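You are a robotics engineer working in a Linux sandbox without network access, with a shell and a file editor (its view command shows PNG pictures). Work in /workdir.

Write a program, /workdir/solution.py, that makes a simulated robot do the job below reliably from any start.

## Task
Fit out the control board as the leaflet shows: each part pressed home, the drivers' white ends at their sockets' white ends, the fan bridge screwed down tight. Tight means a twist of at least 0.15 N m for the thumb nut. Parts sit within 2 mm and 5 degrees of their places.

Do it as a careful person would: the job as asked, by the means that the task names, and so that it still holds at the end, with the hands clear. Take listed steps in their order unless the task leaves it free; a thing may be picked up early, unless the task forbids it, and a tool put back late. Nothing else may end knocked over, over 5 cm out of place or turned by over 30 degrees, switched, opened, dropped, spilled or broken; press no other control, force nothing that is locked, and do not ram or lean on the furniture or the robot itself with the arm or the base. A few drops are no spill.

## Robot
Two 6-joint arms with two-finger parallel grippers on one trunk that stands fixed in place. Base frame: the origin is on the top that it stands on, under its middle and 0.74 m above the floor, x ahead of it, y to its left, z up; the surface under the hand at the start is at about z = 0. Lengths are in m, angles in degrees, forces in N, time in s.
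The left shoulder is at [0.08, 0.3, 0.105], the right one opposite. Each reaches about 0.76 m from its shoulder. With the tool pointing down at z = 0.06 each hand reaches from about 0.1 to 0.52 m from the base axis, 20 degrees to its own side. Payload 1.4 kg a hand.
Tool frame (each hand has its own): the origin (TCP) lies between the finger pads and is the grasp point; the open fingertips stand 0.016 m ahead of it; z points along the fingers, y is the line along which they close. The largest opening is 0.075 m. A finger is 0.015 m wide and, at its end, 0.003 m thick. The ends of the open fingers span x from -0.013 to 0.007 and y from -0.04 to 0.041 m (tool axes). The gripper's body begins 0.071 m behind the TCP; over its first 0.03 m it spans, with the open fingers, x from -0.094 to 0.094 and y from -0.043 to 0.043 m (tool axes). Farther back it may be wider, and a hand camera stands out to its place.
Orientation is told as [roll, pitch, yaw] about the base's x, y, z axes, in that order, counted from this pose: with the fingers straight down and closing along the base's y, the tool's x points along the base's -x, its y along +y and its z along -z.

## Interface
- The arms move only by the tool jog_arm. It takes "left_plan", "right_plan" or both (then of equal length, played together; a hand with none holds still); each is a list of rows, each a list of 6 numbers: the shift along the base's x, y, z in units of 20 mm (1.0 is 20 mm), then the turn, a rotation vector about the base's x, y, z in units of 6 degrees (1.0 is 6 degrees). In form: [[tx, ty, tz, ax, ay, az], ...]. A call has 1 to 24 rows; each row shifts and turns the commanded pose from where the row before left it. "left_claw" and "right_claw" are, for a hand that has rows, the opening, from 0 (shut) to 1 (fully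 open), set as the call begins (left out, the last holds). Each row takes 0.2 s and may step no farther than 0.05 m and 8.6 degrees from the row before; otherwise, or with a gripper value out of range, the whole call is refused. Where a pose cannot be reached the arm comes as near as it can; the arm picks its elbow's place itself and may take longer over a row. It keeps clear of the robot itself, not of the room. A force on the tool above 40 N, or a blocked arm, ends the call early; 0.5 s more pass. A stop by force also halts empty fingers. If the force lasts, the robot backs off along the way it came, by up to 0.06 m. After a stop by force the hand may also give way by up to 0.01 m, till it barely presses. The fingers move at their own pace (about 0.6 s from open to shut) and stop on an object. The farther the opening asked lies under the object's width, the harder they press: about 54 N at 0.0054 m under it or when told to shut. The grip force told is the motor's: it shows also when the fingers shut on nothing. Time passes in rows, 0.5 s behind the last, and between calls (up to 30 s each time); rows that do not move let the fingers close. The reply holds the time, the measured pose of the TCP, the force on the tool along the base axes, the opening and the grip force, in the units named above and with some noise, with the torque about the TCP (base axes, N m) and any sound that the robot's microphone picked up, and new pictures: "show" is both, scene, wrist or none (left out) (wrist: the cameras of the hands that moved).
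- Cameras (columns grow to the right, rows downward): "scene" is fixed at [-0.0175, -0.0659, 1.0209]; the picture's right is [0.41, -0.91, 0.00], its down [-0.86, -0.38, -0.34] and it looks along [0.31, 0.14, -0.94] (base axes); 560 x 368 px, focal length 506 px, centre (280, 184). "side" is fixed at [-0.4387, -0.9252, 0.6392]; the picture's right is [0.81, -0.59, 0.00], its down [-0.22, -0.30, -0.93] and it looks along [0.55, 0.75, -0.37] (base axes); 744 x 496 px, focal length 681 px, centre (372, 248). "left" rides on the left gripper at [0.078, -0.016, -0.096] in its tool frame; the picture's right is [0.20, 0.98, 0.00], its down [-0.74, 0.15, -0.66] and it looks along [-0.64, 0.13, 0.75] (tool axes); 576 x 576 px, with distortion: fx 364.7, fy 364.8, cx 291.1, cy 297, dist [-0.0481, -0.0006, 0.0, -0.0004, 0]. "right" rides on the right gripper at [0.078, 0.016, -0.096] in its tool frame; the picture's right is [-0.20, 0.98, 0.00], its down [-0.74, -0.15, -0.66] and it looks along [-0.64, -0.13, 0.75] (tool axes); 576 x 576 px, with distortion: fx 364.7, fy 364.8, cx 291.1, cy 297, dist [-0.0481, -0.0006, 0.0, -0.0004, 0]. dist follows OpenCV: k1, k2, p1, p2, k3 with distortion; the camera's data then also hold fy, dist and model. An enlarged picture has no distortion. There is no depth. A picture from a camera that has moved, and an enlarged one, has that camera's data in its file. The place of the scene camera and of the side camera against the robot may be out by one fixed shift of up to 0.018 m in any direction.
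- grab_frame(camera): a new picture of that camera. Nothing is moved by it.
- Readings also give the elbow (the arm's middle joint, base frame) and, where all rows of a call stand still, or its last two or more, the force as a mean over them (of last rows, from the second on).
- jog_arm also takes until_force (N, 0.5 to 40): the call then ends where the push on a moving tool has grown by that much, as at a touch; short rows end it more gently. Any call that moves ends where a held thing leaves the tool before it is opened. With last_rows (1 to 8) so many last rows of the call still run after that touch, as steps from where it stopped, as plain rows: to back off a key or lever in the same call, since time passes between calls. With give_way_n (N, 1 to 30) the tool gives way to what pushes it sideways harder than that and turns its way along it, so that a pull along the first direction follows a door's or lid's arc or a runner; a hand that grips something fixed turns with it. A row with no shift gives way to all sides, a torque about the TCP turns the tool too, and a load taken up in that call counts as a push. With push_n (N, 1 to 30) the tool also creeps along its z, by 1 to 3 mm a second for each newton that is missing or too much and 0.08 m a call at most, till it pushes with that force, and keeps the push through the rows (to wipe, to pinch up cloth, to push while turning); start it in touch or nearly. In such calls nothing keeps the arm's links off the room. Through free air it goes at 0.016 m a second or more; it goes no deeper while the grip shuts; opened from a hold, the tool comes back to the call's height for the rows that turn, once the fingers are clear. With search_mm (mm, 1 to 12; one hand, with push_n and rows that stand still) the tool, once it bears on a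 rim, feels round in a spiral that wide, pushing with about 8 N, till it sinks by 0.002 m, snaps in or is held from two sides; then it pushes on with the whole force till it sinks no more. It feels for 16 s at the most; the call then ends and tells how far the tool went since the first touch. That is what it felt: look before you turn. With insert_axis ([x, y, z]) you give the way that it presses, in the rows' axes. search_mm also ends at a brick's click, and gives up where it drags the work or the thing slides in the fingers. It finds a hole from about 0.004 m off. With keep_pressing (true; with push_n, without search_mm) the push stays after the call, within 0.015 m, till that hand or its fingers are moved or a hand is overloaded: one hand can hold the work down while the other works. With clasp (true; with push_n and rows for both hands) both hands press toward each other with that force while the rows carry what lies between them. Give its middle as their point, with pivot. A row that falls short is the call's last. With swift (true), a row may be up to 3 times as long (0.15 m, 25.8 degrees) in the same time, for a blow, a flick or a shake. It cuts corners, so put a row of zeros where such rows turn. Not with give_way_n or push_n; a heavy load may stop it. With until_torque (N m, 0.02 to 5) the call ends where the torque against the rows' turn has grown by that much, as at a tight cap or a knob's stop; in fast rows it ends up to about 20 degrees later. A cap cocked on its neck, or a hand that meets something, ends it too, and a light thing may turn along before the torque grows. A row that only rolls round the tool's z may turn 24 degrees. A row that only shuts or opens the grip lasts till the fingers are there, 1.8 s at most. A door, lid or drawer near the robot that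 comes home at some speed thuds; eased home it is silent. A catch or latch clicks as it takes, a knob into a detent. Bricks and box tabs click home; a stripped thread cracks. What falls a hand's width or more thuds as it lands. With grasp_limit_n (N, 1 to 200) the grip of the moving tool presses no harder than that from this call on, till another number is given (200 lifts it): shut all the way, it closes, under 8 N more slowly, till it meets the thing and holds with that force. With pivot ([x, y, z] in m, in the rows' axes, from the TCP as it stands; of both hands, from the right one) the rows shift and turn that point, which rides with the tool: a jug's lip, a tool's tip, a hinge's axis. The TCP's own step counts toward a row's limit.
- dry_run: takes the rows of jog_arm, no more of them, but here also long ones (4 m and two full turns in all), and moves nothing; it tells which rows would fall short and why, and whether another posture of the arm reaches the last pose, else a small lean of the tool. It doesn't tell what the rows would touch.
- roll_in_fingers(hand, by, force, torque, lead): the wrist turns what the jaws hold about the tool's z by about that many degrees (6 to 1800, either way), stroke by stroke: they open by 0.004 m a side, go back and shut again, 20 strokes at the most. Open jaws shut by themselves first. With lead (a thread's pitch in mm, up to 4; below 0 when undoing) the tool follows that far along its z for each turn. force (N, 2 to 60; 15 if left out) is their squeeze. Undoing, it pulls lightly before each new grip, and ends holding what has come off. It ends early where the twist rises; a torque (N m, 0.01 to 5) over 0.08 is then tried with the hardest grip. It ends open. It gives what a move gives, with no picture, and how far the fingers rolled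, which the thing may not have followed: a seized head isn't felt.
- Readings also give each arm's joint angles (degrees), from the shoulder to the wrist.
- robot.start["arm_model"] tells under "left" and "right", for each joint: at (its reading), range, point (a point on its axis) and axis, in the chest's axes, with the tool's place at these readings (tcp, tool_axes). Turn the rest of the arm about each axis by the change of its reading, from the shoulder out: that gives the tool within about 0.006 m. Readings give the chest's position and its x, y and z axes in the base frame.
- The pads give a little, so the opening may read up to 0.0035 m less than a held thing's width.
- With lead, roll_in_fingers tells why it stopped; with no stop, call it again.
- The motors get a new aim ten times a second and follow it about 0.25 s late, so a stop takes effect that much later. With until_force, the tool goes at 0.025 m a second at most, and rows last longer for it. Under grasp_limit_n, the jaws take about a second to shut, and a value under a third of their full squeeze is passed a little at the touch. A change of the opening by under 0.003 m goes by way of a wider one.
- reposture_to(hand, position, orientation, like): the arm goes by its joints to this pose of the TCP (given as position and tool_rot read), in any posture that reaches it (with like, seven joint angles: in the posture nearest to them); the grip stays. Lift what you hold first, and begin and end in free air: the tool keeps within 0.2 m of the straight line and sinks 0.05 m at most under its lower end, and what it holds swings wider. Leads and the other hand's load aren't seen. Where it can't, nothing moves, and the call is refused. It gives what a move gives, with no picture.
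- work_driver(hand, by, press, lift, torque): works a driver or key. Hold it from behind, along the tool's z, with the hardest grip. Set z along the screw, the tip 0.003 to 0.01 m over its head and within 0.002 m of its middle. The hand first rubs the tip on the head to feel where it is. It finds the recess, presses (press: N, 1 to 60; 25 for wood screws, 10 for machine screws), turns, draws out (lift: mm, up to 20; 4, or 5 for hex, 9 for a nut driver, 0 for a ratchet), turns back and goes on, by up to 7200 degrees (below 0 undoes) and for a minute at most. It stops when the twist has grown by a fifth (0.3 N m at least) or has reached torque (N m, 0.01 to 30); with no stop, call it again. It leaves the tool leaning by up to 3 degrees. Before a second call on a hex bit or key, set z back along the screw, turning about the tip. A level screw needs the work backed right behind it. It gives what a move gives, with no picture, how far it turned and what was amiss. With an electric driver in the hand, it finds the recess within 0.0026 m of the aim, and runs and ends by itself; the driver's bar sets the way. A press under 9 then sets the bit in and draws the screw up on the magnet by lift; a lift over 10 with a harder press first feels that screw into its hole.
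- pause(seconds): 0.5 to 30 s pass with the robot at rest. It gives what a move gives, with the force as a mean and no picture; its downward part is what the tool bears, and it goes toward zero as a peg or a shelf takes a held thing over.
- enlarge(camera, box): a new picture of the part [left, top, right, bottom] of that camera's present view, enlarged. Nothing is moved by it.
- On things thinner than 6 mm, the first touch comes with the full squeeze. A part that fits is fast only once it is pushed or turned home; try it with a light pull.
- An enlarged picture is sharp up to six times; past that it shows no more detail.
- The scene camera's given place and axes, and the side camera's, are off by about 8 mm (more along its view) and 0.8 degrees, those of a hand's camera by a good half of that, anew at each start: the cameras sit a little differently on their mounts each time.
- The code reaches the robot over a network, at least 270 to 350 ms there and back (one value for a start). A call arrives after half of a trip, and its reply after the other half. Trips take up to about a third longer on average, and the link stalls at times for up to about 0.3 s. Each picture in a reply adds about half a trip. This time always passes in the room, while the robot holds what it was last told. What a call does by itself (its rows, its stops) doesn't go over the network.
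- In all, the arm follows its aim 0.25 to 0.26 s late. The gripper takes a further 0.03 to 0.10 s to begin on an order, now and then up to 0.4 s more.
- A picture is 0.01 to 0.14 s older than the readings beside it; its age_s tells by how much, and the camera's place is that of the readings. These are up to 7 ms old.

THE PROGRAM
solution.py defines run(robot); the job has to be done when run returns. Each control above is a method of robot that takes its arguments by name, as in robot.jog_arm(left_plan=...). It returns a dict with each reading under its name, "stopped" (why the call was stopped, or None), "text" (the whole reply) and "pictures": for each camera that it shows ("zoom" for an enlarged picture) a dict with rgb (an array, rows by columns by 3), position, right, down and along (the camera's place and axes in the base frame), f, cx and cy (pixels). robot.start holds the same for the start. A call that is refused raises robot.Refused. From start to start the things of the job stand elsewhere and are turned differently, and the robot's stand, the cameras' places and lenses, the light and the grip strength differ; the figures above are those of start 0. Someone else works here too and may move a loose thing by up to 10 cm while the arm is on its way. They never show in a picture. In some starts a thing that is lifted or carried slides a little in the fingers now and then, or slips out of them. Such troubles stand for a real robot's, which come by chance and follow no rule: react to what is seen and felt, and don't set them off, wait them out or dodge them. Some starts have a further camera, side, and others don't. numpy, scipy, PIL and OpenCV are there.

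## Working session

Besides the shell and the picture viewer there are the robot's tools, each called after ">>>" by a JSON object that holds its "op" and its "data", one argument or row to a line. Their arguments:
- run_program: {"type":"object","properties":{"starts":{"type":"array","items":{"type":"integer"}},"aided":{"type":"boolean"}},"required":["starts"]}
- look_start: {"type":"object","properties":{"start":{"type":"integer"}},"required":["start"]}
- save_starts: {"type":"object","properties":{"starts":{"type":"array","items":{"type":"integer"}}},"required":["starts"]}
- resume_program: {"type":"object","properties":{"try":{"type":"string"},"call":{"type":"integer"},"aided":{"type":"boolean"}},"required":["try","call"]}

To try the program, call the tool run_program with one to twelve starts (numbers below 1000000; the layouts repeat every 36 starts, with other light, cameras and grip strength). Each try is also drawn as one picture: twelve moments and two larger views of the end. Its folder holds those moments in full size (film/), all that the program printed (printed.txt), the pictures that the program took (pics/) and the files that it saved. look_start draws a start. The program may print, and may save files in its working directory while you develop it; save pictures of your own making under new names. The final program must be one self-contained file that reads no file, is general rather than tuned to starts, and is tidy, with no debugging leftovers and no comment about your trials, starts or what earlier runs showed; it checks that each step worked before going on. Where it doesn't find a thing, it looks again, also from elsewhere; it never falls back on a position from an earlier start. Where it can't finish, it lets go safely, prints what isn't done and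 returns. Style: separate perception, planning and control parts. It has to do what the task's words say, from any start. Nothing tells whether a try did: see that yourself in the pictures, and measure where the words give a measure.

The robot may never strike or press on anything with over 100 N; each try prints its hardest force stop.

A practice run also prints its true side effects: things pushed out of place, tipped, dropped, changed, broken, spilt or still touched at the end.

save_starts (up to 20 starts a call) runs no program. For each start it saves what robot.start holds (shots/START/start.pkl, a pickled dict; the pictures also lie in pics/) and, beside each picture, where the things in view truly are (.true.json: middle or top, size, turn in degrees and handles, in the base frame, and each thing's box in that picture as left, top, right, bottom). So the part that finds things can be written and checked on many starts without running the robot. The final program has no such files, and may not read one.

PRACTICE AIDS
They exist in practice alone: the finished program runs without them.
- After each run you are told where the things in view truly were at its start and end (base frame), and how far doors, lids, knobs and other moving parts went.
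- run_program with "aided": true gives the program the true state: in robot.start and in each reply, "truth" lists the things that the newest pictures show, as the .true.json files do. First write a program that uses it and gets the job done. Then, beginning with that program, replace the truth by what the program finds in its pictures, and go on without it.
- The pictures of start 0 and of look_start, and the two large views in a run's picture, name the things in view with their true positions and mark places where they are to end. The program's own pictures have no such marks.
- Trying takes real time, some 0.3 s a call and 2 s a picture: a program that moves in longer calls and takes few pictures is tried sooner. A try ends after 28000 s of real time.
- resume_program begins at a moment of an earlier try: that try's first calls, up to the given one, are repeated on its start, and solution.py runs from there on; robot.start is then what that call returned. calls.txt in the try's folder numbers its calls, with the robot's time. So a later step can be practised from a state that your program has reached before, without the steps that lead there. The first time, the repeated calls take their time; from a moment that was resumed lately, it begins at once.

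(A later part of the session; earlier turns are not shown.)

```bash
cd /workdir && sed -n '/> fit driver X/,/> fit 15 A/p' runs/014_start0/debug.txt | grep -v "measure_load\|  board #" | cut -c1-200 | head -120
```

```text
  80  182  > fit driver X blue driver [368.5  31.1  24.1]
  80  182   > advance blue driver@[259. 123.  12.] up[0. 0. 1.] [368.5  31.1  24.1]
  83  192    identify #24 blue driver@[259. 123.  11.] up[0. 0. 1.] ev 398 lead 88 sup 0.86 low -0.4
  83  192    plan blue driver@[259. 123.  12.] up[0. 0. 1.]  -> Move(0.9 L w15+11 lean 0>0 final up[0. 0. 1.] org[-2.   0.  20.5])  
  83  192    > pick blue driver@[259. 123.  12.] up[0. 0. 1.] Move(0.9 L w15+11 lean 0>0 final up[0. 0. 1.] org[-2.   0.  20.5])
  85  199      refit #25 [-0.1  1.3 -0.7  0.4 -0.2 -0.1] sup 0.85
  90  208      lower 26.58 -> None z 25.4 F[-0.8  2.1  1.4] gap 25.9 
  90  208     reach_round blue driver@[259. 123.  12.] up[0. 0. 1.] Move(0.9 L w15+11 lean 0>0 final up[0. 0. 1.] org[-2.   0.  20.5]) -> left err [-0.5 -0.1 -1.2  0.3  0.1 -0.1] 
  93  212    pick -> left F[ 2.  -0.4  1.2] gap 14.4 
  93  212    > insert left [368.5  31.1  24.1]
 107  236     line_up left [368.5  31.1  24.1] -> None part-seat [ 0.7 -0.4  9.4  0.  -0.5 -0.6] F[-1.5  0.9 -0.2] gap 14.4 
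 110  241     lower 46.17 -> None part-seat [ 0.6  0.2  5.5  0.4 -0.2 -0.6] F[-2.7  2.2  1.4] gap 14.4 
 111  243     push 10 [369.11  31.33  29.63] -> False part-seat [ 1.1  0.7  2.7  0.7 -0.2 -0.6] F[ 2.8 -2.8  8.2] gap 14.4 
 112  245       [jog_arm] heard: snap
 112  245     push 16 [369.53  31.83  26.84] -> True part-seat [ 1.1  1.  -2.2  0.9  0.  -0.5] F[-0.8  0.3 11.9] gap 14.4 
 113  246    insert -> True  
 116  250     seat #34 sup 0.85
 116  250    check_seat left blue driver@[369.  32.  29.] up[-0. -0.  1.] [368.5  31.1  24.1] -> [-0.15 -0.11  0.4   0.47 -0.31 -0.6 ]  
 116  250   advance -> True  
 116  250  fit -> True  
 116  250  > fit driver Y blue driver [368.4   1.1  24.1]
 116  250   > advance blue driver@[283. 242.  17.] up[-0. -0.  1.] [368.4   1.1  24.1]
 118  254    identify #35 blue driver@[284. 242.  16.] up[0. 0. 1.] ev 416 lead 223 sup 0.81 low 4.6
 118  254    plan blue driver@[284. 242.  17.] up[0. 0. 1.]  -> Move(1.8 R w15+11 lean -40>-40 final up[0. 0. 1.] org[ 6.5 -0.  18.9])  
 118  254    > pick blue driver@[284. 242.  17.] up[0. 0. 1.] Move(1.8 R w15+11 lean -40>-40 final up[0. 0. 1.] org[ 6.5 -0.  18.9])
 118  254     SETBACK in reach_round blue driver@[284. 242.  17.] up[0. 0. 1.] Move(1.8 R w15+11 lean -40>-40 final up[0. 0. 1.] org[ 6.5 -0.  18.9]) : the right arm can't reach there
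 118  254   PRINT driver Y: the right arm can't reach there; trying again
 118  254   > recover 
 120  264   > advance blue driver@[173. 247.  12.] up[0. 0. 1.] [368.4   1.1  24.1]
 122  266    identify #36 blue driver@[173. 249.  11.] up[0. 0. 1.] ev 430 lead 179 sup 0.87 low -0.4
 122  266    plan blue driver@[173. 249.  12.] up[0. 0. 1.]  -> Move(1.9 R w15+11 lean -45>-45 final up[0. 0. 1.] org[ 8.9  0.  16.9])  (cpu 5)
 122  266    > pick blue driver@[173. 249.  12.] up[0. 0. 1.] Move(1.9 R w15+11 lean -45>-45 final up[0. 0. 1.] org[ 8.9  0.  16.9])
 126  283      refit #37 [-3.3  0.2 -3.1  0.   0.2 -0. ] sup 0.77
 131  294      lower 21.21 -> None z 20.6 F[ 0.3  3.1 -0.8] gap 25.9 
 131  294     reach_round blue driver@[173. 249.  12.] up[0. 0. 1.] Move(1.9 R w15+11 lean -45>-45 final up[0. 0. 1.] org[ 8.9  0.  16.9]) -> right err [-0.5 -0.8 -0.6  0.2  0.1  0. ] 
 134  297    pick -> right F[2.7 5.3 0.6] gap 14.1 
 134  297    > insert right [368.4   1.1  24.1]
 143  321     line_up right [368.4   1.1  24.1] -> None part-seat [0.2 0.5 8.7 0.6 0.2 0.2] F[-0.8  0.2 -0.3] gap 14.1 
 146  326     lower 44.86 -> None part-seat [ 0.2 -0.2  5.3  0.2  0.4  0.2] F[-3.  -2.1  2.3] gap 14.1 
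 147  328     push 10 [368.65   0.96  29.4 ] -> False part-seat [-1.1  0.9  0.8  0.5  0.8  0.5] F[-2.2 -1.6  8.8] gap 14.1 
 148  330       [jog_arm] heard: snap
 148  330     push 16 [367.28   2.02  24.93] -> True part-seat [-1.7  1.1 -3.9  0.7  0.9  0.6] F[-2.9 -1.7 13.7] gap 14.1 
 149  331    insert -> True  
 152  335     seat #44 sup 0.74
 152  335    check_seat right blue driver@[369.   2.  29.] up[-0. -0.  1.] [368.4   1.1  24.1] -> [ 0.12 -0.03 -0.07  0.39 -0.2   0.54]  
 152  335   advance -> True  
 152  335  fit -> True  
 152  335  > fit driver Z blue driver [368.3 -28.9  24.1]
 152  335   > advance blue driver@[284. 242.  17.] up[0. 0. 1.] [368.3 -28.9  24.1]
 155  343    identify #45 blue driver@[283. 240.  16.] up[-0. -0.  1.] ev 291 lead 113 sup 0.88 low 4.7
 155  343    plan blue driver@[283. 240.  17.] up[-0. -0.  1.]  -> Move(1.8 R w15+11 lean -40>-40 final up[0. 0. 1.] org[ 6.5 -0.  18.9])  (cpu 5)
 155  343    > pick blue driver@[283. 240.  17.] up[-0. -0.  1.] Move(1.8 R w15+11 lean -40>-40 final up[0. 0. 1.] org[ 6.5 -0.  18.9])
 155  343     SETBACK in reach_round blue driver@[283. 240.  17.] up[-0. -0.  1.] Move(1.8 R w15+11 lean -40>-40 final up[0. 0. 1.] org[ 6.5 -0.  18.9]) : the right arm can't reach there
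 155  343   PRINT driver Z: the right arm can't reach there; trying again
 155  343   > recover 
 157  354   > advance blue driver@[283. 240.  17.] up[-0. -0.  1.] [368.3 -28.9  24.1]
 159  356    identify #46 blue driver@[283. 240.  16.] up[-0. -0.  1.] ev 294 lead 106 sup 0.86 low 4.6
 159  356    plan blue driver@[283. 240.  17.] up[-0. -0.  1.]  -> Move(1.8 R w15+11 lean -40>-40 final up[0. 0. 1.] org[ 6.5 -0.  18.9])  (cpu 5)
 159  356    > pick blue driver@[283. 240.  17.] up[-0. -0.  1.] Move(1.8 R w15+11 lean -40>-40 final up[0. 0. 1.] org[ 6.5 -0.  18.9])
 159  356     SETBACK in reach_round blue driver@[283. 240.  17.] up[-0. -0.  1.] Move(1.8 R w15+11 lean -40>-40 final up[0. 0. 1.] org[ 6.5 -0.  18.9]) : the right arm can't reach there
 159  356   PRINT driver Z: the right arm can't reach there; trying again
 159  356   > recover 
 161  367   > advance blue driver@[283. 240.  17.] up[-0. -0.  1.] [368.3 -28.9  24.1]
 163  369    identify #47 blue driver@[283. 240.  16.] up[-0. -0.  1.] ev 292 lead 119 sup 0.86 low 4.7
 163  369    plan blue driver@[283. 240.  17.] up[-0. -0.  1.]  -> Move(1.8 R w15+11 lean -40>-40 final up[0. 0. 1.] org[ 6.5 -0.  18.9])  (cpu 4)
 163  369    > pick blue driver@[283. 240.  17.] up[-0. -0.  1.] Move(1.8 R w15+11 lean -40>-40 final up[0. 0. 1.] org[ 6.5 -0.  18.9])
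 163  369     SETBACK in reach_round blue driver@[283. 240.  17.] up[-0. -0.  1.] Move(1.8 R w15+11 lean -40>-40 final up[0. 0. 1.] org[ 6.5 -0.  18.9]) : the right arm can't reach there
 163  369   PRINT driver Z: the right arm can't reach there; trying again
 163  369   > recover 
 165  380   > advance blue driver@[283. 240.  17.] up[-0. -0.  1.] [368.3 -28.9  24.1]
 167  382    identify #48 blue driver@[283. 240.  16.] up[-0. -0.  1.] ev 292 lead 109 sup 0.87 low 4.7
 167  382    plan blue driver@[283. 240.  17.] up[-0. -0.  1.]  -> Move(1.8 R w15+11 lean -40>-40 final up[0. 0. 1.] org[ 6.5 -0.  18.9])  
 167  382    > pick blue driver@[283. 240.  17.] up[-0. -0.  1.] Move(1.8 R w15+11 lean -40>-40 final up[0. 0. 1.] org[ 6.5 -0.  18.9])
 167  382     SETBACK in reach_round blue driver@[283. 240.  17.] up[-0. -0.  1.] Move(1.8 R w15+11 lean -40>-40 final up[0. 0. 1.] org[ 6.5 -0.  18.9]) : the right arm can't reach there
 167  382   PRINT driver Z: the right arm can't reach there; trying again
 167  382   > recover 
 169  391   > advance blue driver@[283. 240.  17.] up[-0. -0.  1.] [368.3 -28.9  24.1]
 171  393    identify #49 blue driver@[283. 239.  16.] up[-0. -0.  1.] ev 299 lead 120 sup 0.87 low 4.5
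 171  393    plan blue driver@[283. 239.  17.] up[-0. -0.  1.]  -> Move(1.8 R w15+11 lean -39>-40 final up[0. 0. 1.] org[ 6.5 -0.  18.9])  
 171  393    > pick blue driver@[283. 239.  17.] up[-0. -0.  1.] Move(1.8 R w15+11 lean -39>-40 final up[0. 0. 1.] org[ 6.5 -0.  18.9])
 175  408      refit #50 [ 1.4  8.1  0.2  0.8  0.1 -0.1] sup 0.81
 175  408     SETBACK in reach_round blue driver@[283. 239.  17.] up[-0. -0.  1.] Move(1.8 R w15+11 lean -39>-40 final up[0. 0. 1.] org[ 6.5 -0.  18.9]) : the right arm can't reach there
 175  408   PRINT driver Z: the right arm can't reach there; trying again
 175  408   > recover 
 177  414   > advance blue driver@[284. 247.  17.] up[0. 0. 1.] [368.3 -28.9  24.1]
 181  424    identify #51 blue driver@[283. 240.  16.] up[-0. -0.  1.] ev 295 lead 119 sup 0.85 low 4.2
 181  424    plan blue driver@[283. 240.  17.] up[-0. -0.  1.]  -> Move(1.8 R w15+11 lean -39>-40 final up[0. 0. 1.] org[ 6.5 -0.  18.9])  
 181  424    > pick blue driver@[283. 240.  17.] up[-0. -0.  1.] Move(1.8 R w15+11 lean -39>-40 final up[0. 0. 1.] org[ 6.5 -0.  18.9])
 181  424     SETBACK in reach_round blue driver@[283. 240.  17.] up[-0. -0.  1.] Move(1.8 R w15+11 lean -39>-40 final up[0. 0. 1.] org[ 6.5 -0.  18.9]) : the right arm can't reach there
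 181  424   PRINT driver Z: the right arm can't reach there; trying again
 181  424   > recover 
 183  433   > advance blue driver@[283. 240.  17.] up[-0. -0.  1.] [368.3 -28.9  24.1]
 185  435    identify #52 blue driver@[283. 240.  16.] up[-0. -0.  1.] ev 297 lead 116 sup 0.87 low 4.7
 185  435    plan blue driver@[283. 240.  17.] up[-0. -0.  1.]  -> Move(1.8 R w15+11 lean -40>-40 final up[0. 0. 1.] org[ 6.5 -0.  18.9])  
 185  435    > pick blue driver@[283. 240.  17.] up[-0. -0.  1.] Move(1.8 R w15+11 lean -40>-40 final up[0. 0. 1.] org[ 6.5 -0.  18.9])
 185  435     SETBACK in reach_round blue driver@[283. 240.  17.] up[-0. -0.  1.] Move(1.8 R w15+11 lean -40>-40 final up[0. 0. 1.] org[ 6.5 -0.  18.9]) : the right arm can't reach there
 185  435   PRINT driver Z: the right arm can't reach there; trying again
 185  435   > recover 
 187  443   > advance blue driver@[283. 240.  17.] up[-0. -0.  1.] [368.3 -28.9  24.1]
 189  445    identify #53 blue driver@[283. 240.  16.] up[-0. -0.  1.] ev 299 lead 122 sup 0.88 low 4.6
 189  445    plan blue driver@[283. 240.  17.] up[-0. -0.  1.]  -> Move(1.8 R w15+11 lean -40>-40 final up[0. 0. 1.] org[ 6.5 -0.  18.9])  
 189  445    > pick blue driver@[283. 240.  17.] up[-0. -0.  1.] Move(1.8 R w15+11 lean -40>-40 final up[0. 0. 1.] org[ 6.5 -0.  18.9])
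 189  445     SETBACK in reach_round blue driver@[283. 240.  17.] up[-0. -0.  1.] Move(1.8 R w15+11 lean -40>-40 final up[0. 0. 1.] org[ 6.5 -0.  18.9]) : the right arm can't reach there
 189  445   PRINT driver Z: the right arm can't reach there; trying again
 189  445   > recover 
 191  453   > advance blue driver@[283. 240.  17.] up[-0. -0.  1.] [368.3 -28.9  24.1]
 193  455    identify #54 blue driver@[283. 240.  16.] up[-0. -0.  1.] ev 294 lead 105 sup 0.87 low 4.5
 193  455    plan blue driver@[283. 240.  17.] up[-0. -0.  1.]  -> Move(1.8 R w15+11 lean -40>-40 final up[0. 0. 1.] org[ 6.5 -0.  18.9])  
 193  455    > pick blue driver@[283. 240.  17.] up[-0. -0.  1.] Move(1.8 R w15+11 lean -40>-40 final up[0. 0. 1.] org[ 6.5 -0.  18.9])
 193  455     SETBACK in reach_round blue driver@[283. 240.  17.] up[-0. -0.  1.] Move(1.8 R w15+11 lean -40>-40 final up[0. 0. 1.] org[ 6.5 -0.  18.9]) : the right arm can't reach there
 193  455   PRINT driver Z: the right arm can't reach there; trying again
 193  455   > recover 
 195  464   > advance blue driver@[283. 240.  17.] up[-0. -0.  1.] [368.3 -28.9  24.1]
 197  466    identify #55 blue driver@[283. 240.  16.] up[-0. -0.  1.] ev 295 lead 121 sup 0.86 low 4.6
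 197  466    plan blue driver@[283. 240.  17.] up[-0. -0.  1.]  -> Move(1.8 R w15+11 lean -40>-40 final up[0. 0. 1.] org[ 6.5 -0.  18.9])  (cpu 5)
 197  466    > pick blue driver@[283. 240.  17.] up[-0. -0.  1.] Move(1.8 R w15+11 lean -40>-40 final up[0. 0. 1.] org[ 6.5 -0.  18.9])
 197  466     SETBACK in reach_round blue driver@[283. 240.  17.] up[-0. -0.  1.] Move(1.8 R w15+11 lean -40>-40 final up[0. 0. 1.] org[ 6.5 -0.  18.9]) : the right arm can't reach there
 197  466   PRINT driver Z: the right arm can't reach there; trying again
 197  466   > recover 
 199  477   > advance blue driver@[283. 240.  17.] up[-0. -0.  1.] [368.3 -28.9  24.1]
```

```bash
cd /workdir && sed -n '/> fit 15 A/,$p' runs/014_start0/debug.txt | grep -v "  board #" | cut -c1-190 | head -150
```

```text
 329  725  > fit 15 A fuse blue fuse [310.4 -10.7  25.6]
 329  725   > advance blue fuse@[ 464. -299.    2.] up[0. 1. 0.] [310.4 -10.7  25.6]
 331  730    identify #92 blue fuse@[ 465. -300.    0.] up[-0.  -1.   0.1] ev 133 lead 51 sup 0.91 low -2.0
 331  730    plan blue fuse@[ 465. -300.    2.] up[-0.  -1.   0.1]  -> Move(35.4 R w19+11 lean -2>-5 [ 415. -318.] up[ 0. -1.  0.] org[-6.2  0.  15.5])  (cpu 5)
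 331  730    > pick blue fuse@[ 465. -300.    2.] up[-0.  -1.   0.1] Move(35.4 R w19+11 lean -2>-5 [ 415. -318.] up[ 0. -1.  0.] org[-6.2  0.  15.5])
 333  737      refit #93 [-0.1 -0.3 -2.3 -0.1  0.3 -0.1] sup 0.86
 336  743      lower 17.54 -> None z 17.9 F[-6.6  0.3 -0.3] gap 30.3 
 336  743     reach_round blue fuse@[ 465. -300.    2.] up[-0.  -1.   0.1] Move(35.4 R w19+11 lean -2>-5 [ 415. -318.] up[ 0. -1.  0.] org[-6.2  0.  15.5]) -> right err [ 1.1 -0.7  0.4 -0.1 
 339  746     measure_load #94 [-1.3 -0.  -1.4 -0.   0.2 -0.2] sup 0.80
 339  746    pick -> right F[7.1 0.1 1.4] gap 18.1 
 339  746    > set_down right [ 415.  -318.     2.4]
 341  751     measure_load #95 [-0.1  0.   0.  -0.3 -0.6 -0.3] sup 0.77
 343  756     lower 17.39 -> None z 16.7 F[-3.5  0.8  0.4] gap 18.1 
 345  759   advance -> False  
 345  759   > advance blue fuse@[ 415. -316.    3.] up[-0. -1. -0.] [310.4 -10.7  25.6]
 347  762    identify #96 blue fuse@[ 415. -318.    1.] up[0. 1. 0.] ev 133 lead 70 sup 0.92 low -1.0
 347  762    plan blue fuse@[ 415. -318.    2.] up[0. 1. 0.]  -> Move(7.8 R w19+11 lean 32>-55 final up[0. 0. 1.] org[-0.9  0.  17.1])  
 347  762    > pick blue fuse@[ 415. -318.    2.] up[0. 1. 0.] Move(7.8 R w19+11 lean 32>-55 final up[0. 0. 1.] org[-0.9  0.  17.1])
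 350  774      refit #97 [-1.5  0.1 -0.3  0.1 -1.1  0.2] sup 0.86
 357  787      lower 15.97 -> None z 19.2 F[-1.6  0.5  3.7] gap 30.0 
 357  787     reach_round blue fuse@[ 415. -318.    2.] up[0. 1. 0.] Move(7.8 R w19+11 lean 32>-55 final up[0. 0. 1.] org[-0.9  0.  17.1]) -> right err [ 0.9 -0.9  2.   0.4 -0.3  0. ] 
 360  791     measure_load #98 [-1.4 -1.4 -0.  -0.1  0.1  0. ] sup 0.81
 360  791    pick -> right F[-0.3  0.4 -0.7] gap 17.8 
 360  791    > insert right [310.4 -10.7  25.6]
 363  799      measure_load #99 [-0.3 -0.1  0.4 -0.1 -2.6  0. ] sup 0.83
 369  808      measure_load #101 [-0.4 -0.   0.5  0.1  1.7 -0.1] sup 0.82
 369  808     line_up right [310.4 -10.7  25.6] -> None part-seat [ 0.6  0.5  9.8  1.   0.8 -0.2] F[-1.1  0.  -1.1] gap 17.8 
 373  814     lower 37.02 -> None part-seat [ 0.   0.2  5.   0.2  1.3 -0.2] F[-3.  -2.6  5. ] gap 17.8 
 374  816     push 10 [310.42 -10.51  30.62] -> False part-seat [-1.1  1.9  3.1  0.6  1.8  0.1] F[-1.6  0.9 11.2] gap 17.8 
 375  818     push 16 [309.26  -8.83  28.72] -> False part-seat [-1.8  2.3  1.5  0.8  2.   0.2] F[-3.5 -2.1 17.1] gap 17.8 
 376  820     push 22 [308.57  -8.45  27.11] -> False part-seat [-2.8  2.6 -1.4  1.2  2.1  0.3] F[-3.7 -2.8 23.1] gap 17.8 
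 377  821     push 27 [307.61  -8.17  24.23] -> False part-seat [-4.7  1.2 -5.9  1.2  2.3  0.6] F[-5.9 -2.7 29.4] gap 17.8 
 378  823     push 31 [305.72  -9.55  19.73] -> False part-seat [-5.7  1.6 -7.5  1.3  2.3  0.9] F[-6.6 -4.1 35.6] gap 17.8 
 379  824    insert -> False  
 382  828     seat #104 sup 0.73
 382  828    check_seat right blue fuse@[310.  -9.  33.] up[0. 0. 1.] [310.4 -10.7  25.6] -> [0.   0.76 5.5  1.1  3.65 0.48]  
 384  832     seat #106 sup 0.83
 384  832    check_seat right blue fuse@[311. -10.  34.] up[-0.  -0.1  1. ] [310.4 -10.7  25.6] -> [-0.21  0.78  6.71  1.    4.45 -0.24]  
 384  832    > press right blue fuse@[310. -10.  35.] up[-0.  -0.1  1. ] [309.6 -10.7  54. ]
 390  843     lower 59.17 -> None z 61.4 F[-1.8 -2.   3.3] gap 0.0 
 391  845     push 10 [310.36  -9.65  45.37] -> False z 60.5 F[1.2 1.5 9.2] gap 0.0 
 392  846     push 16 [309.98 -10.22  44.52] -> False z 56.7 F[ 0.4  1.1 12.4] gap 0.0 
 393  848     push 22 [309.91 -14.36  40.65] -> False z 55.3 F[ 0.7  0.8 18.6] gap 0.0 
 394  850       [jog_arm] heard: snap
 394  850     push 27 [309.79 -14.81  39.31] -> True z 52.1 F[-0.9  0.8 22. ] gap 0.0 
 396  853    press -> True  
 397  853     seat #108 sup 0.93
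 397  853    check_seat right blue fuse@[310. -10.  35.] up[-0.  -0.1  1. ] [310.4 -10.7  25.6] -> [-0.48 -0.44  0.57  0.06  1.41  0.06]  
 397  853   advance -> True  
 397  853  fit -> True  
 397  853  > fit 10 A fuse red fuse [310.3 -43.7  25.6]
 397  853   > advance red fuse@[449. -69.   2.] up[0. 1. 0.] [310.3 -43.7  25.6]
 399  857    identify #109 red fuse@[450. -67.   0.] up[-0.   1.   0.1] ev 138 lead 53 sup 0.71 low -2.3
 399  857    plan red fuse@[450. -67.   2.] up[-0.   1.   0.1]  -> Move(21.5 R w19+11 lean -5>0 [176. -63.] up[0. 1. 0.] org[ 6.2  0.  15. ])  
 399  857    > pick red fuse@[450. -67.   2.] up[-0.   1.   0.1] Move(21.5 R w19+11 lean -5>0 [176. -63.] up[0. 1. 0.] org[ 6.2  0.  15. ])
 401  864      refit #110 [ 0.5 -0.5 -2.   0.8 -0.6  0.9] sup 0.79
 407  874      lower 17.52 -> None z 17.8 F[-3.8 -1.9  1.3] gap 30.0 
 407  874     reach_round red fuse@[450. -67.   2.] up[-0.   1.   0.1] Move(21.5 R w19+11 lean -5>0 [176. -63.] up[0. 1. 0.] org[ 6.2  0.  15. ]) -> right err [ 0.8 -0.1  0.3 -0.   0.3  0. ]
 410  878     measure_load #111 [-0.   0.5  1.2 -0.  -0.3 -1.3] sup 0.67
 410  878    pick -> right F[6.8 2.8 1.8] gap 18.1 
 410  878    > set_down right [176.  -62.8   2.4]
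 413  888     measure_load #112 [-0.2 -0.1  0.4  0.2 -0.8  0.5] sup 0.63
 418  896     lower 18.15 -> None z 19.0 F[-2.  -3.4  1.9] gap 18.1 
 420  900   advance -> False  
 420  900   > advance red fuse@[176. -61.   2.] up[0. 1. 0.] [310.3 -43.7  25.6]
 422  902    identify #113 red fuse@[174. -61.   2.] up[0.  1.  0.1] ev 153 lead 60 sup 0.77 low -0.6
 422  902    plan red fuse@[174. -61.   2.] up[0.  1.  0.1]  -> Move(7.0 R w19+11 lean 35>-50 final up[0. 0. 1.] org[-3.3  0.  16. ])  
 422  902    > pick red fuse@[174. -61.   2.] up[0.  1.  0.1] Move(7.0 R w19+11 lean 35>-50 final up[0. 0. 1.] org[-3.3  0.  16. ])
 424  909      refit #114 [ 0.4 -0.6  1.  -0.7 -0.3 -0.3] sup 0.90
 430  919      lower 15.87 -> None z 18.4 F[-0.6  0.5  5.3] gap 30.0 
 430  919     reach_round red fuse@[174. -61.   2.] up[0.  1.  0.1] Move(7.0 R w19+11 lean 35>-50 final up[0. 0. 1.] org[-3.3  0.  16. ]) -> right err [ 0.8 -0.2  1.4 -0.8 -0.2  0.4] 
 433  923     measure_load #115 [-0.2 -1.3  1.1  0.1  2.6  0.7] sup 0.78
 433  923    pick -> right F[0.7 0.8 0.5] gap 18.1 
 433  923    > insert right [310.3 -43.7  25.6]
 436  931      measure_load #116 [-0.4 -0.1  0.6  0.2 -0.2  0.1] sup 0.91
 443  942      measure_load #118 [-0.3 -0.1  0.4  0.3  0.2  0.2] sup 0.90
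 449  951      measure_load #120 [-0.2 -0.   0.2  0.2  0.7  0.2] sup 0.87
 449  951     line_up right [310.3 -43.7  25.6] -> None part-seat [ 0.1  0.3 10.2  0.6  0.1  0.5] F[-2.1 -3.  -1. ] gap 18.1 
 452  956     lower 36.35 -> None part-seat [-0.5 -0.6  5.1 -0.1  0.5  0.5] F[-1.4 -2.   4. ] gap 18.1 
 453  958     push 10 [309.82 -44.28  30.69] -> False part-seat [-1.7  0.8  3.1  0.2  1.   0.7] F[-1.8  1.2  9.2] gap 18.1 
 454  960     push 16 [308.64 -42.95  28.72] -> False part-seat [-2.4  1.1  1.5  0.5  1.2  0.9] F[-3.8 -1.3 17.1] gap 18.1 
 455  961     push 22 [307.95 -42.65  27.13] -> False part-seat [-3.5  1.1 -2.5  0.9  1.1  1.2] F[-5.4 -1.9 22.7] gap 18.1 
 456  963     push 27 [306.77 -42.62  23.07] -> False part-seat [-5.5  0.3 -5.6  1.1  1.1  1.5] F[-6.2 -4.8 30.7] gap 18.1 
 457  964     push 31 [304.81 -43.38  19.98] -> False part-seat [-6.9  0.6 -6.7  1.7  0.7  1.9] F[-8.3 -5.9 36.1] gap 18.1 
 458  966    insert -> False  
 461  970     seat #123 sup 0.75
 461  970    check_seat right red fuse@[309. -44.  32.] up[ 0. -0.  1.] [310.3 -43.7  25.6] -> [-0.06 -0.25  5.22  2.   -1.47 -1.31]  
 463  974     seat #125 sup 0.80
 463  974    check_seat right red fuse@[310. -44.  34.] up[-0.  0.  1.] [310.3 -43.7  25.6] -> [-0.32 -0.16  4.85  1.28 -1.75 -0.49]  
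 463  974    > press right red fuse@[310. -44.  33.] up[-0.  0.  1.] [309.5 -43.7  54. ]
 468  984     lower 57.34 -> None z 61.7 F[-1.8 -1.8  4.2] gap 0.0 
 469  985     push 10 [309.77 -44.23  45.68] -> False z 61.0 F[-0.7 -0.2  6.8] gap 0.0 
 470  987     push 16 [309.69 -45.09  45.01] -> False z 57.6 F[ 0.2  1.6 12.9] gap 0.0 
 471  988     push 22 [310.17 -49.49  41.65] -> False z 56.3 F[ 0.4  0.4 18.7] gap 0.0 
 472  990     push 27 [309.59 -50.65  40.26] -> False z 54.8 F[-0.1  0.2 22.9] gap 0.0 
 473  992     push 31 [309.07 -51.15  38.79] -> False z 52.5 F[ 0.3  1.6 26.2] gap 0.0 
 475  996    press -> False  
 476  996     seat #127 sup 0.28
 476  996    check_seat right red fuse@[310. -44.  33.] up[-0.  0.  1.] [310.3 -43.7  25.6] -> None  
 476  996   SETBACK in advance red fuse@[176. -61.   2.] up[0. 1. 0.] [310.3 -43.7  25.6] : the red fuse did not go home
 476  996   PRINT 10 A fuse: the red fuse did not go home; trying again
 476  996   > recover 
 478 1000   > advance red fuse@[310. -44.  33.] up[-0.  0.  1.] [310.3 -43.7  25.6]
 480 1003    identify #128 red fuse@[307. -48.  35.] up[ 0. -0.  1.] ev 60 lead 11 sup 0.42 low 25.6
 482 1008    identify #129 red fuse@[314. -48.  40.] up[0.1 0.  1. ] ev 70 lead 36 sup 0.57 low 29.9
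 484 1013    identify #130 red fuse@[314. -48.  40.] up[0.1 0.  1. ] ev 42 lead 0 sup 0.11 low 30.2
 484 1013   SETBACK in advance red fuse@[310. -44.  33.] up[-0.  0.  1.] [310.3 -43.7  25.6] : the red fuse is not where it was
 484 1013   PRINT 10 A fuse: the red fuse is not where it was; trying again
 484 1013   > recover 
 485 1016   > survey [309.89 -43.95  33.4 ] (red fuse)
 488 1025    chart #131 [259. -69. 274.]
 489 1025    identify #132 plug@[330. -41.   7.] up[0.  0.1 1. ] ev 28 lead 7 sup 0.25 low -5.0
 491 1030    chart #133 [ 427. -156.  274.]
 492 1030    identify #134 red fuse@[293. -39.  13.] up[0. 1. 0.] ev 0 lead 0 sup 0.00 low 10.2
 494 1035    chart #135 [ 245. -142.  237.]
 496 1040    chart #136 [ 356. -351.  287.]
 498 1044    chart #137 [ 148. -364.  212.]
 500 1049    chart #138 [  50. -230.  212.]
 503 1056    chart #139 [143. 194. 246.]
 505 1060    chart #140 [290. 227. 265.]
 508 1068    chart #141 [ 166. -123.  277.]
 509 1068    identify #142 red fuse@[334. -38.  20.] up[-1. -0. -0.] ev -19 lead 1 sup 0.14 low 9.8
 512 1078    chart #143 [ 206. -197.  300.]
 513 1078    identify #144 plug@[333. -20.  16.] up[ 0.1 -0.1 -1. ] ev 13 lead 4 sup 0.19 low 3.2
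 517 1093    chart #145 [ 72.  57. 314.]
 518 1093    identify #146 red fuse@[332. -75.   9.] up[ 0.1 -0.  -1. ] ev 2 lead 9 sup 0.38 low -1.6
 520 1098    chart #147 [405.  42. 303.]
 522 1103    chart #148 [130. 277. 215.]
 525 1111    chart #149 [ 342. -196.  227.]
 526 1111    identify #150 plug@[321. -31.  20.] up[ 1.  -0.1 -0. ] ev 81 lead 14 sup 0.28 low 10.5
 528 1116    chart #151 [ 329. -302.  243.]
 530 1122    chart #152 [269. -56. 208.]
 531 1122    identify #153 plug@[333. -48.  10.] up[-0. -0.  1.] ev 27 lead 3 sup 0.14 low -1.7
 536 1140    chart #154 [245.  29. 279.]
 537 1140    identify #155 plug@[319. -38.  11.] up[-0.   0.1 -1. ] ev 23 lead 2 sup 0.20 low -0.4
 539 1145    chart #156 [368. 105. 293.]
 540 1145    identify #157 plug@[296. -68.  12.] up[ 0.   1.  -0.1] ev 73 lead 10 sup 0.54 low 5.2
 542 1150    chart #158 [180. 342. 214.]
 544 1154    chart #159 [391. 431. 272.]
 546 1160    chart #160 [ 37. 121. 273.]
 550 1172    chart #161 [ 354. -159.  296.]
 551 1172    identify #162 red fuse@[ 323. -369.    9.] up[-0.1  0.   1. ] ev 61 lead 3 sup 0.25 low -1.0
 552 1172    identify #163 red fuse@[292. -39.   9.] up[0. 1. 0.] ev 1 lead 1 sup 0.00 low 6.8
 555 1184    chart #164 [ 198. -265.  216.]
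 556 1184    identify #165 red fuse@[ 237. -367.   12.] up[0. 1. 0.] ev 55 lead 0 sup 0.30 low 9.8
 558 1190    chart #166 [ 424. -424.  261.]
 558 1190   survey -> None missing ['red fuse'] fixtures ['board', 'stand', 'pad'] 
 558 1190   > survey [310.3  -43.72  25.6 ] (red fuse)
 560 1195    chart #167 [339. -44. 276.]
 561 1195    identify #168 red fuse@[ 321. -368.   11.] up[-0.  0.  1.] ev 61 lead 8 sup 0.37 low 1.1
```

```bash
cd /workdir; wc -l src/*.py dev/hooks.py dev/e4.py; cat src/00_head.py src/10_geometry.py src/15_kinematics.py
```

```text
    20 src/00_head.py
   175 src/10_geometry.py
    74 src/15_kinematics.py
   180 src/20_models.py
   266 src/30_fit.py
   177 src/40_calibration.py
    97 src/45_parts.py
   228 src/46_bench.py
   188 src/50_space.py
   159 src/55_grasps.py
   248 src/60_control.py
   238 src/70_eyes.py
   215 src/74_hands.py
   136 src/80_job.py
   122 dev/hooks.py
    25 dev/e4.py
  2548 total
"""Fits out the control board: drivers, fuses, relay, plugs, fan bridge and thumb nuts.

Sections: geometry, models of the things, perception, planning, control, the job.
Lengths are in mm and angles in degrees; a pose is a 4 x 4 matrix.
"""
import itertools
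import os
from contextlib import suppress
from copy import copy
from dataclasses import dataclass, replace
from functools import lru_cache

os.environ.setdefault("OPENBLAS_NUM_THREADS", "1")

import cv2
import numpy as np
from numpy.lib.stride_tricks import sliding_window_view
from scipy.spatial.transform import Rotation

cv2.setNumThreads(1)


# ======================================================================================
# Geometry
# ======================================================================================

EX, EY, EZ = np.eye(3)


def unit(v):
    return v / (np.linalg.norm(v, axis=-1, keepdims=True) + 1e-12)


def rot(vector):
    """Rotation matrix of a rotation vector in degrees."""
    return cv2.Rodrigues(np.radians(np.asarray(vector, float)))[0]


def rotvec(matrix):
    return Rotation.from_matrix(matrix[:3, :3]).as_rotvec(degrees=True)


def angle_between(a, b):
    return float(np.degrees(np.arccos(np.clip(unit(a) @ unit(b), -1, 1))))


def rot_between(a, b):
    """The smallest rotation that takes direction a to direction b."""
    axis = np.cross(a, b)
    if np.linalg.norm(axis) < 1e-9:
        axis = np.cross(a, EY if abs(a[1]) < 0.9 else EX)
    return rot(unit(axis) * angle_between(a, b))


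def pose(position=(0, 0, 0), rotation=None):
    out = np.eye(4)
    out[:3, 3] = position
    if rotation is not None:
        out[:3, :3] = rotation
    return out


def inv(T):
    return pose(-T[:3, :3].T @ T[:3, 3], T[:3, :3].T)


def apply(T, points):
    return np.asarray(points, float) @ T[:3, :3].T + T[:3, 3]


def shifted(T, offset):
    return pose(T[:3, 3] + offset, T[:3, :3])


def nudged(T, step):
    """T shifted by step[:3] and turned about its own origin by step[3:]."""
    return pose(T[:3, 3] + step[:3], rot(step[3:]) @ T[:3, :3])


def difference(A, B):
    """The step with which nudged(B, step) is A."""
    return np.r_[A[:3, 3] - B[:3, 3], rotvec(A[:3, :3] @ B[:3, :3].T)]


def pose_gap(A, B):
    """Distance and angle between two poses."""
    step = difference(A, B)
    return float(np.linalg.norm(step[:3])), float(np.linalg.norm(step[3:]))


class Solid:
    """A convex prism: a polygon drawn out along one axis from lo to hi, where it may end smaller.

    Its edges are rounded by `radius`; a `decal` is a flat marking, of which only the outline
    shows; `fine` marks detail that is left out of coarse searches.
    """

    def __init__(self, polygon, axis, lo, hi, material, radius=0.0, decal=False, fine=False, ending=None):
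        count = len(polygon)
        self.corners = np.zeros((2 * count, 3))
        self.corners[:, [k for k in range(3) if k != axis]] = np.r_[polygon, polygon if ending is None else ending]
        self.corners[:, axis] = np.repeat([lo, hi], count)
        first, last = self.corners[:count], self.corners[count:]
        sides = unit(np.cross(np.roll(first, -1, axis=0) - first, last - first))
        sides *= np.sign(np.sum(sides * (first - self.corners.mean(0)), axis=1))[:, None]
        self.normals = np.r_[sides, np.outer([-1, 1], np.eye(3)[axis] * np.sign(hi - lo))]
        self.offsets = (self.normals @ self.corners.T).max(axis=1)
        # An edge is: two corners, two faces, and whether the surface is smooth across it.
        self.edges = [(count + i, count + (i + 1) % count, i, count + 1, 0) for i in range(count)]
        if not decal:
            self.edges += [(i, (i + 1) % count, i, count, 0) for i in range(count)]
            self.edges += [(i, count + i, (i - 1) % count, i, int(count > 8)) for i in range(count)]
        self.material, self.radius, self.decal, self.fine = material, radius, decal, fine


def rectangle(u, v, width, height):
    return [(u + a * width / 2, v + b * height / 2) for a, b in ((-1, -1), (1, -1), (1, 1), (-1, 1))]


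def circle(u, v, diameter, sides=16, phase=0.0):
    angles = np.radians(phase) + np.arange(sides) * 2 * np.pi / sides
    return np.c_[u + diameter / 2 * np.cos(angles), v + diameter / 2 * np.sin(angles)]


def block(x, y, width, depth, bottom, top, material, **options):
    return Solid(rectangle(x, y, width, depth), 2, bottom, top, material, **options)


def marking(polygon, axis, level, outward, material, **options):
    return Solid(polygon, axis, level, level + 0.03 * outward, material, decal=True, **options)


class Shape:
    """A rigid thing made of solids, ready for casting rays and for tracing its edges."""

    def __init__(self, solids):
        self.solids = solids
        most = max(len(s.normals) for s in solids)
        self.faces_each = most
        self.normals = np.zeros((len(solids), most, 3))
        self.offsets = np.ones((len(solids), most))
        ends, faces, flags = [], [], []
        for i, s in enumerate(solids):
            self.normals[i, :len(s.normals)] = s.normals
            self.offsets[i, :len(s.normals)] = s.offsets
            edges = np.array(s.edges)
            ends.append(s.corners[edges[:, :2]])
            faces.append(edges[:, 2:4] + i * most)
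            flags.append(np.c_[edges[:, 4], np.tile([s.radius, s.decal, s.fine], (len(edges), 1))])
        self.ends, self.edge_faces, flags = (np.concatenate(v) for v in (ends, faces, flags))
        self.smooth, self.decal, self.fine = (flags[:, k] > 0 for k in (0, 2, 3))
        self.radius = flags[:, 1]
        self.face_normals = self.normals.reshape(-1, 3)
        self.face_offsets = self.offsets.ravel()
        self.face_materials = np.repeat([MATERIAL_INDEX[s.material] for s in solids], most)
        self.lo = np.array([s.corners.min(0) for s in solids])
        self.hi = np.array([s.corners.max(0) for s in solids])
        pick = np.array(list(itertools.product((False, True), repeat=3)))
        self.boxes = np.where(pick, self.hi[:, None], self.lo[:, None])
        self.corners = np.concatenate([s.corners for s in solids if not s.decal])
        self.centre = (self.lo.min(0) + self.hi.max(0)) / 2
        self.reach = np.linalg.norm(self.corners - self.centre, axis=1).max()

    def cast(self, in_camera, slopes):
        """First face (-1: none) and its depth on each ray (x/z, y/z) of the camera."""
        face, depth = np.full(len(slopes), -1), np.full(len(slopes), np.inf)
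        boxes = apply(in_camera, self.boxes)
        flat = boxes[..., :2] / np.maximum(boxes[..., 2:], 1.0)
        lo, hi = flat.min(1), flat.max(1)
        x, y = slopes[:, :1], slopes[:, 1:]
        ray, solid = np.nonzero((x > lo[:, 0]) & (x < hi[:, 0]) & (y > lo[:, 1]) & (y < hi[:, 1]))
        if not len(ray):
            return face, depth
        eye = inv(in_camera)[:3, 3]
        directions = np.c_[slopes, np.ones(len(slopes))] @ in_camera[:3, :3]
        rate = np.einsum("pfk,pk->pf", self.normals[solid], directions[ray]) + 1e-12
        reach = (self.offsets - self.normals @ eye)[solid] / rate
        entries = np.where(rate < 0, reach, -np.inf)
        first, near = entries.argmax(1), entries.max(1)
        hits = np.flatnonzero((near > 0) & (near < np.where(rate > 0, reach, np.inf).min(1)))
        hits = hits[np.argsort(-near[hits])]
        face[ray[hits]] = solid[hits] * self.faces_each + first[hits]
        depth[ray[hits]] = near[hits]
        return face, depth

    def edge_points(self, edge, share, eye):
        """Points on edges as seen from the eye; rounded edges lie a little inside."""
        start, end = self.ends[edge, 0], self.ends[edge, 1]
        points = start + (end - start) * share[:, None]
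        normals = self.face_normals[self.edge_faces[edge]]
        both = normals.sum(1)
        grazing = unit(np.cross(end - start, points - eye))
        grazing *= np.sign(np.sum(grazing * both, axis=1))[:, None]
        crease = (np.einsum("pfk,pk->pf", normals, eye - points) > 0).all(1)
        return points + self.radius[edge, None] * (np.where(crease[:, None], unit(both), grazing) - both)


class Kinematics:
    """The six joints of one arm in closed form."""

    def __init__(self, model, chest):
        moving = [i for i, (lo, hi) in enumerate(model["range"]) if hi - lo > 5]
        self.at, self.range = np.array(model["at"])[moving], np.array(model["range"])[moving]
        self.points = (np.array(model["point"])[moving] + chest) * 1000
        self.axes = unit(np.array(model["axis"], float)[moving])
        self.tool = pose((np.array(model["tcp"]) + chest) * 1000, Rotation.from_matrix(np.array(model["tool_axes"]).T).as_matrix())
        P, A = self.points, self.axes
        wrist = P[4] + A[4] * ((P[5] - P[4]) @ A[4])
        self.wrist = apply(inv(self.tool), wrist)
        self.base = np.array([P[0, 0], P[0, 1], P[1, 2]])
        self.shoulder = np.linalg.norm((P[1] - P[0])[:2])
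        self.upper, self.fore, self.hand = (np.linalg.norm(v) for v in (P[2] - P[1], P[3] - P[2], wrist - P[3]))
        raw = self._angles(self.tool)
        side = np.array([-np.sin(raw[0]), np.cos(raw[0]), 0])
        self.sign = np.sign([A[0, 2], *(A[1:4] @ side), A[4] @ np.cross(side, EZ), A[5] @ self.tool[:3, 2]])
        self.zero = self.at - self.sign * np.degrees(raw)

    def _angles(self, tools):
        R = tools[..., :3, :3]
        wrist = tools[..., :3, 3] + R @ self.wrist - self.base
        heading = np.arctan2(wrist[..., 1], wrist[..., 0])
        out = np.stack([np.cos(heading), np.sin(heading), 0 * heading], -1)
        along = R[..., 2]
        lean = np.arcsin(np.clip(along[..., 1] * out[..., 0] - along[..., 0] * out[..., 1], -1, 1))
        dip = np.arctan2(-along[..., 2], np.sum(along * out, -1))
        dip = np.where(dip < -np.pi / 2, dip + 2 * np.pi, dip)
        r = np.sum(wrist * out, -1) - self.shoulder - self.hand * np.cos(dip)
        h = wrist[..., 2] + self.hand * np.sin(dip)
        fold = (r * r + h * h - self.upper ** 2 - self.fore ** 2) / (2 * self.upper * self.fore)
        elbow = np.arccos(np.where(np.abs(fold) <= 1, fold, np.nan))
        shoulder = -np.arctan2(h, r) - np.arctan2(self.fore * np.sin(elbow), self.upper + self.fore * fold)
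        up = out * np.sin(dip)[..., None] + EZ * np.cos(dip)[..., None]
        roll = np.arctan2(np.sum(up * R[..., 1], -1), -np.sum(up * R[..., 0], -1))
        return np.stack([heading, shoulder, elbow, dip - shoulder - elbow, lean, roll], -1)

    def joints(self, tools):
        """Joint angles for one tool pose or a stack of them; nan where out of reach."""
        return self.zero + self.sign * np.degrees(self._angles(tools))

    def margin(self, q):
        """Degrees that the joints keep from their limits (negative: out of reach)."""
        return np.nan_to_num(np.minimum(q - self.range[:, 0], self.range[:, 1] - q).min(-1), nan=-99.0)

    def chain(self, q):
        """A point on each joint's axis, each axis, and the tool pose."""
        T, points, axes = np.eye(4), [], []
        for point, axis, angle in zip(self.points, self.axes, q - self.at):
            points.append(apply(T, point))
            axes.append(T[:3, :3] @ axis)
            turn = rot(axis * angle)
            T = T @ pose(point - turn @ point, turn)
        return np.array(points), np.array(axes), T @ self.tool

    def forward(self, q):
        return self.chain(q)[2]

    def jacobian(self, q, point):
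        """Shift of a point that rides with the tool, and the tool's turn, per degree of each joint."""
        points, axes, _ = self.chain(q)
        return np.r_[np.radians(np.cross(axes, point - points)).T, axes.T]

    def limbs(self, tools):
        """Shoulder, elbow, forearm's end, wrist and wrist motor for a stack of tool poses."""
        heading, shoulder, elbow, bend = np.moveaxis(self._angles(tools)[..., :4, None], -2, 0)
        out = np.cos(heading) * EX + np.sin(heading) * EY
        dips = [shoulder, shoulder + elbow, shoulder + elbow + bend, shoulder + elbow + bend - np.pi / 2]
        links = [length * (out * np.cos(dip) - EZ * np.sin(dip))
                 for length, dip in zip((self.upper, self.fore, self.hand, 45.0), dips)]
        return np.cumsum(np.stack([self.base + self.shoulder * out] + links, -2), axis=-2)
```

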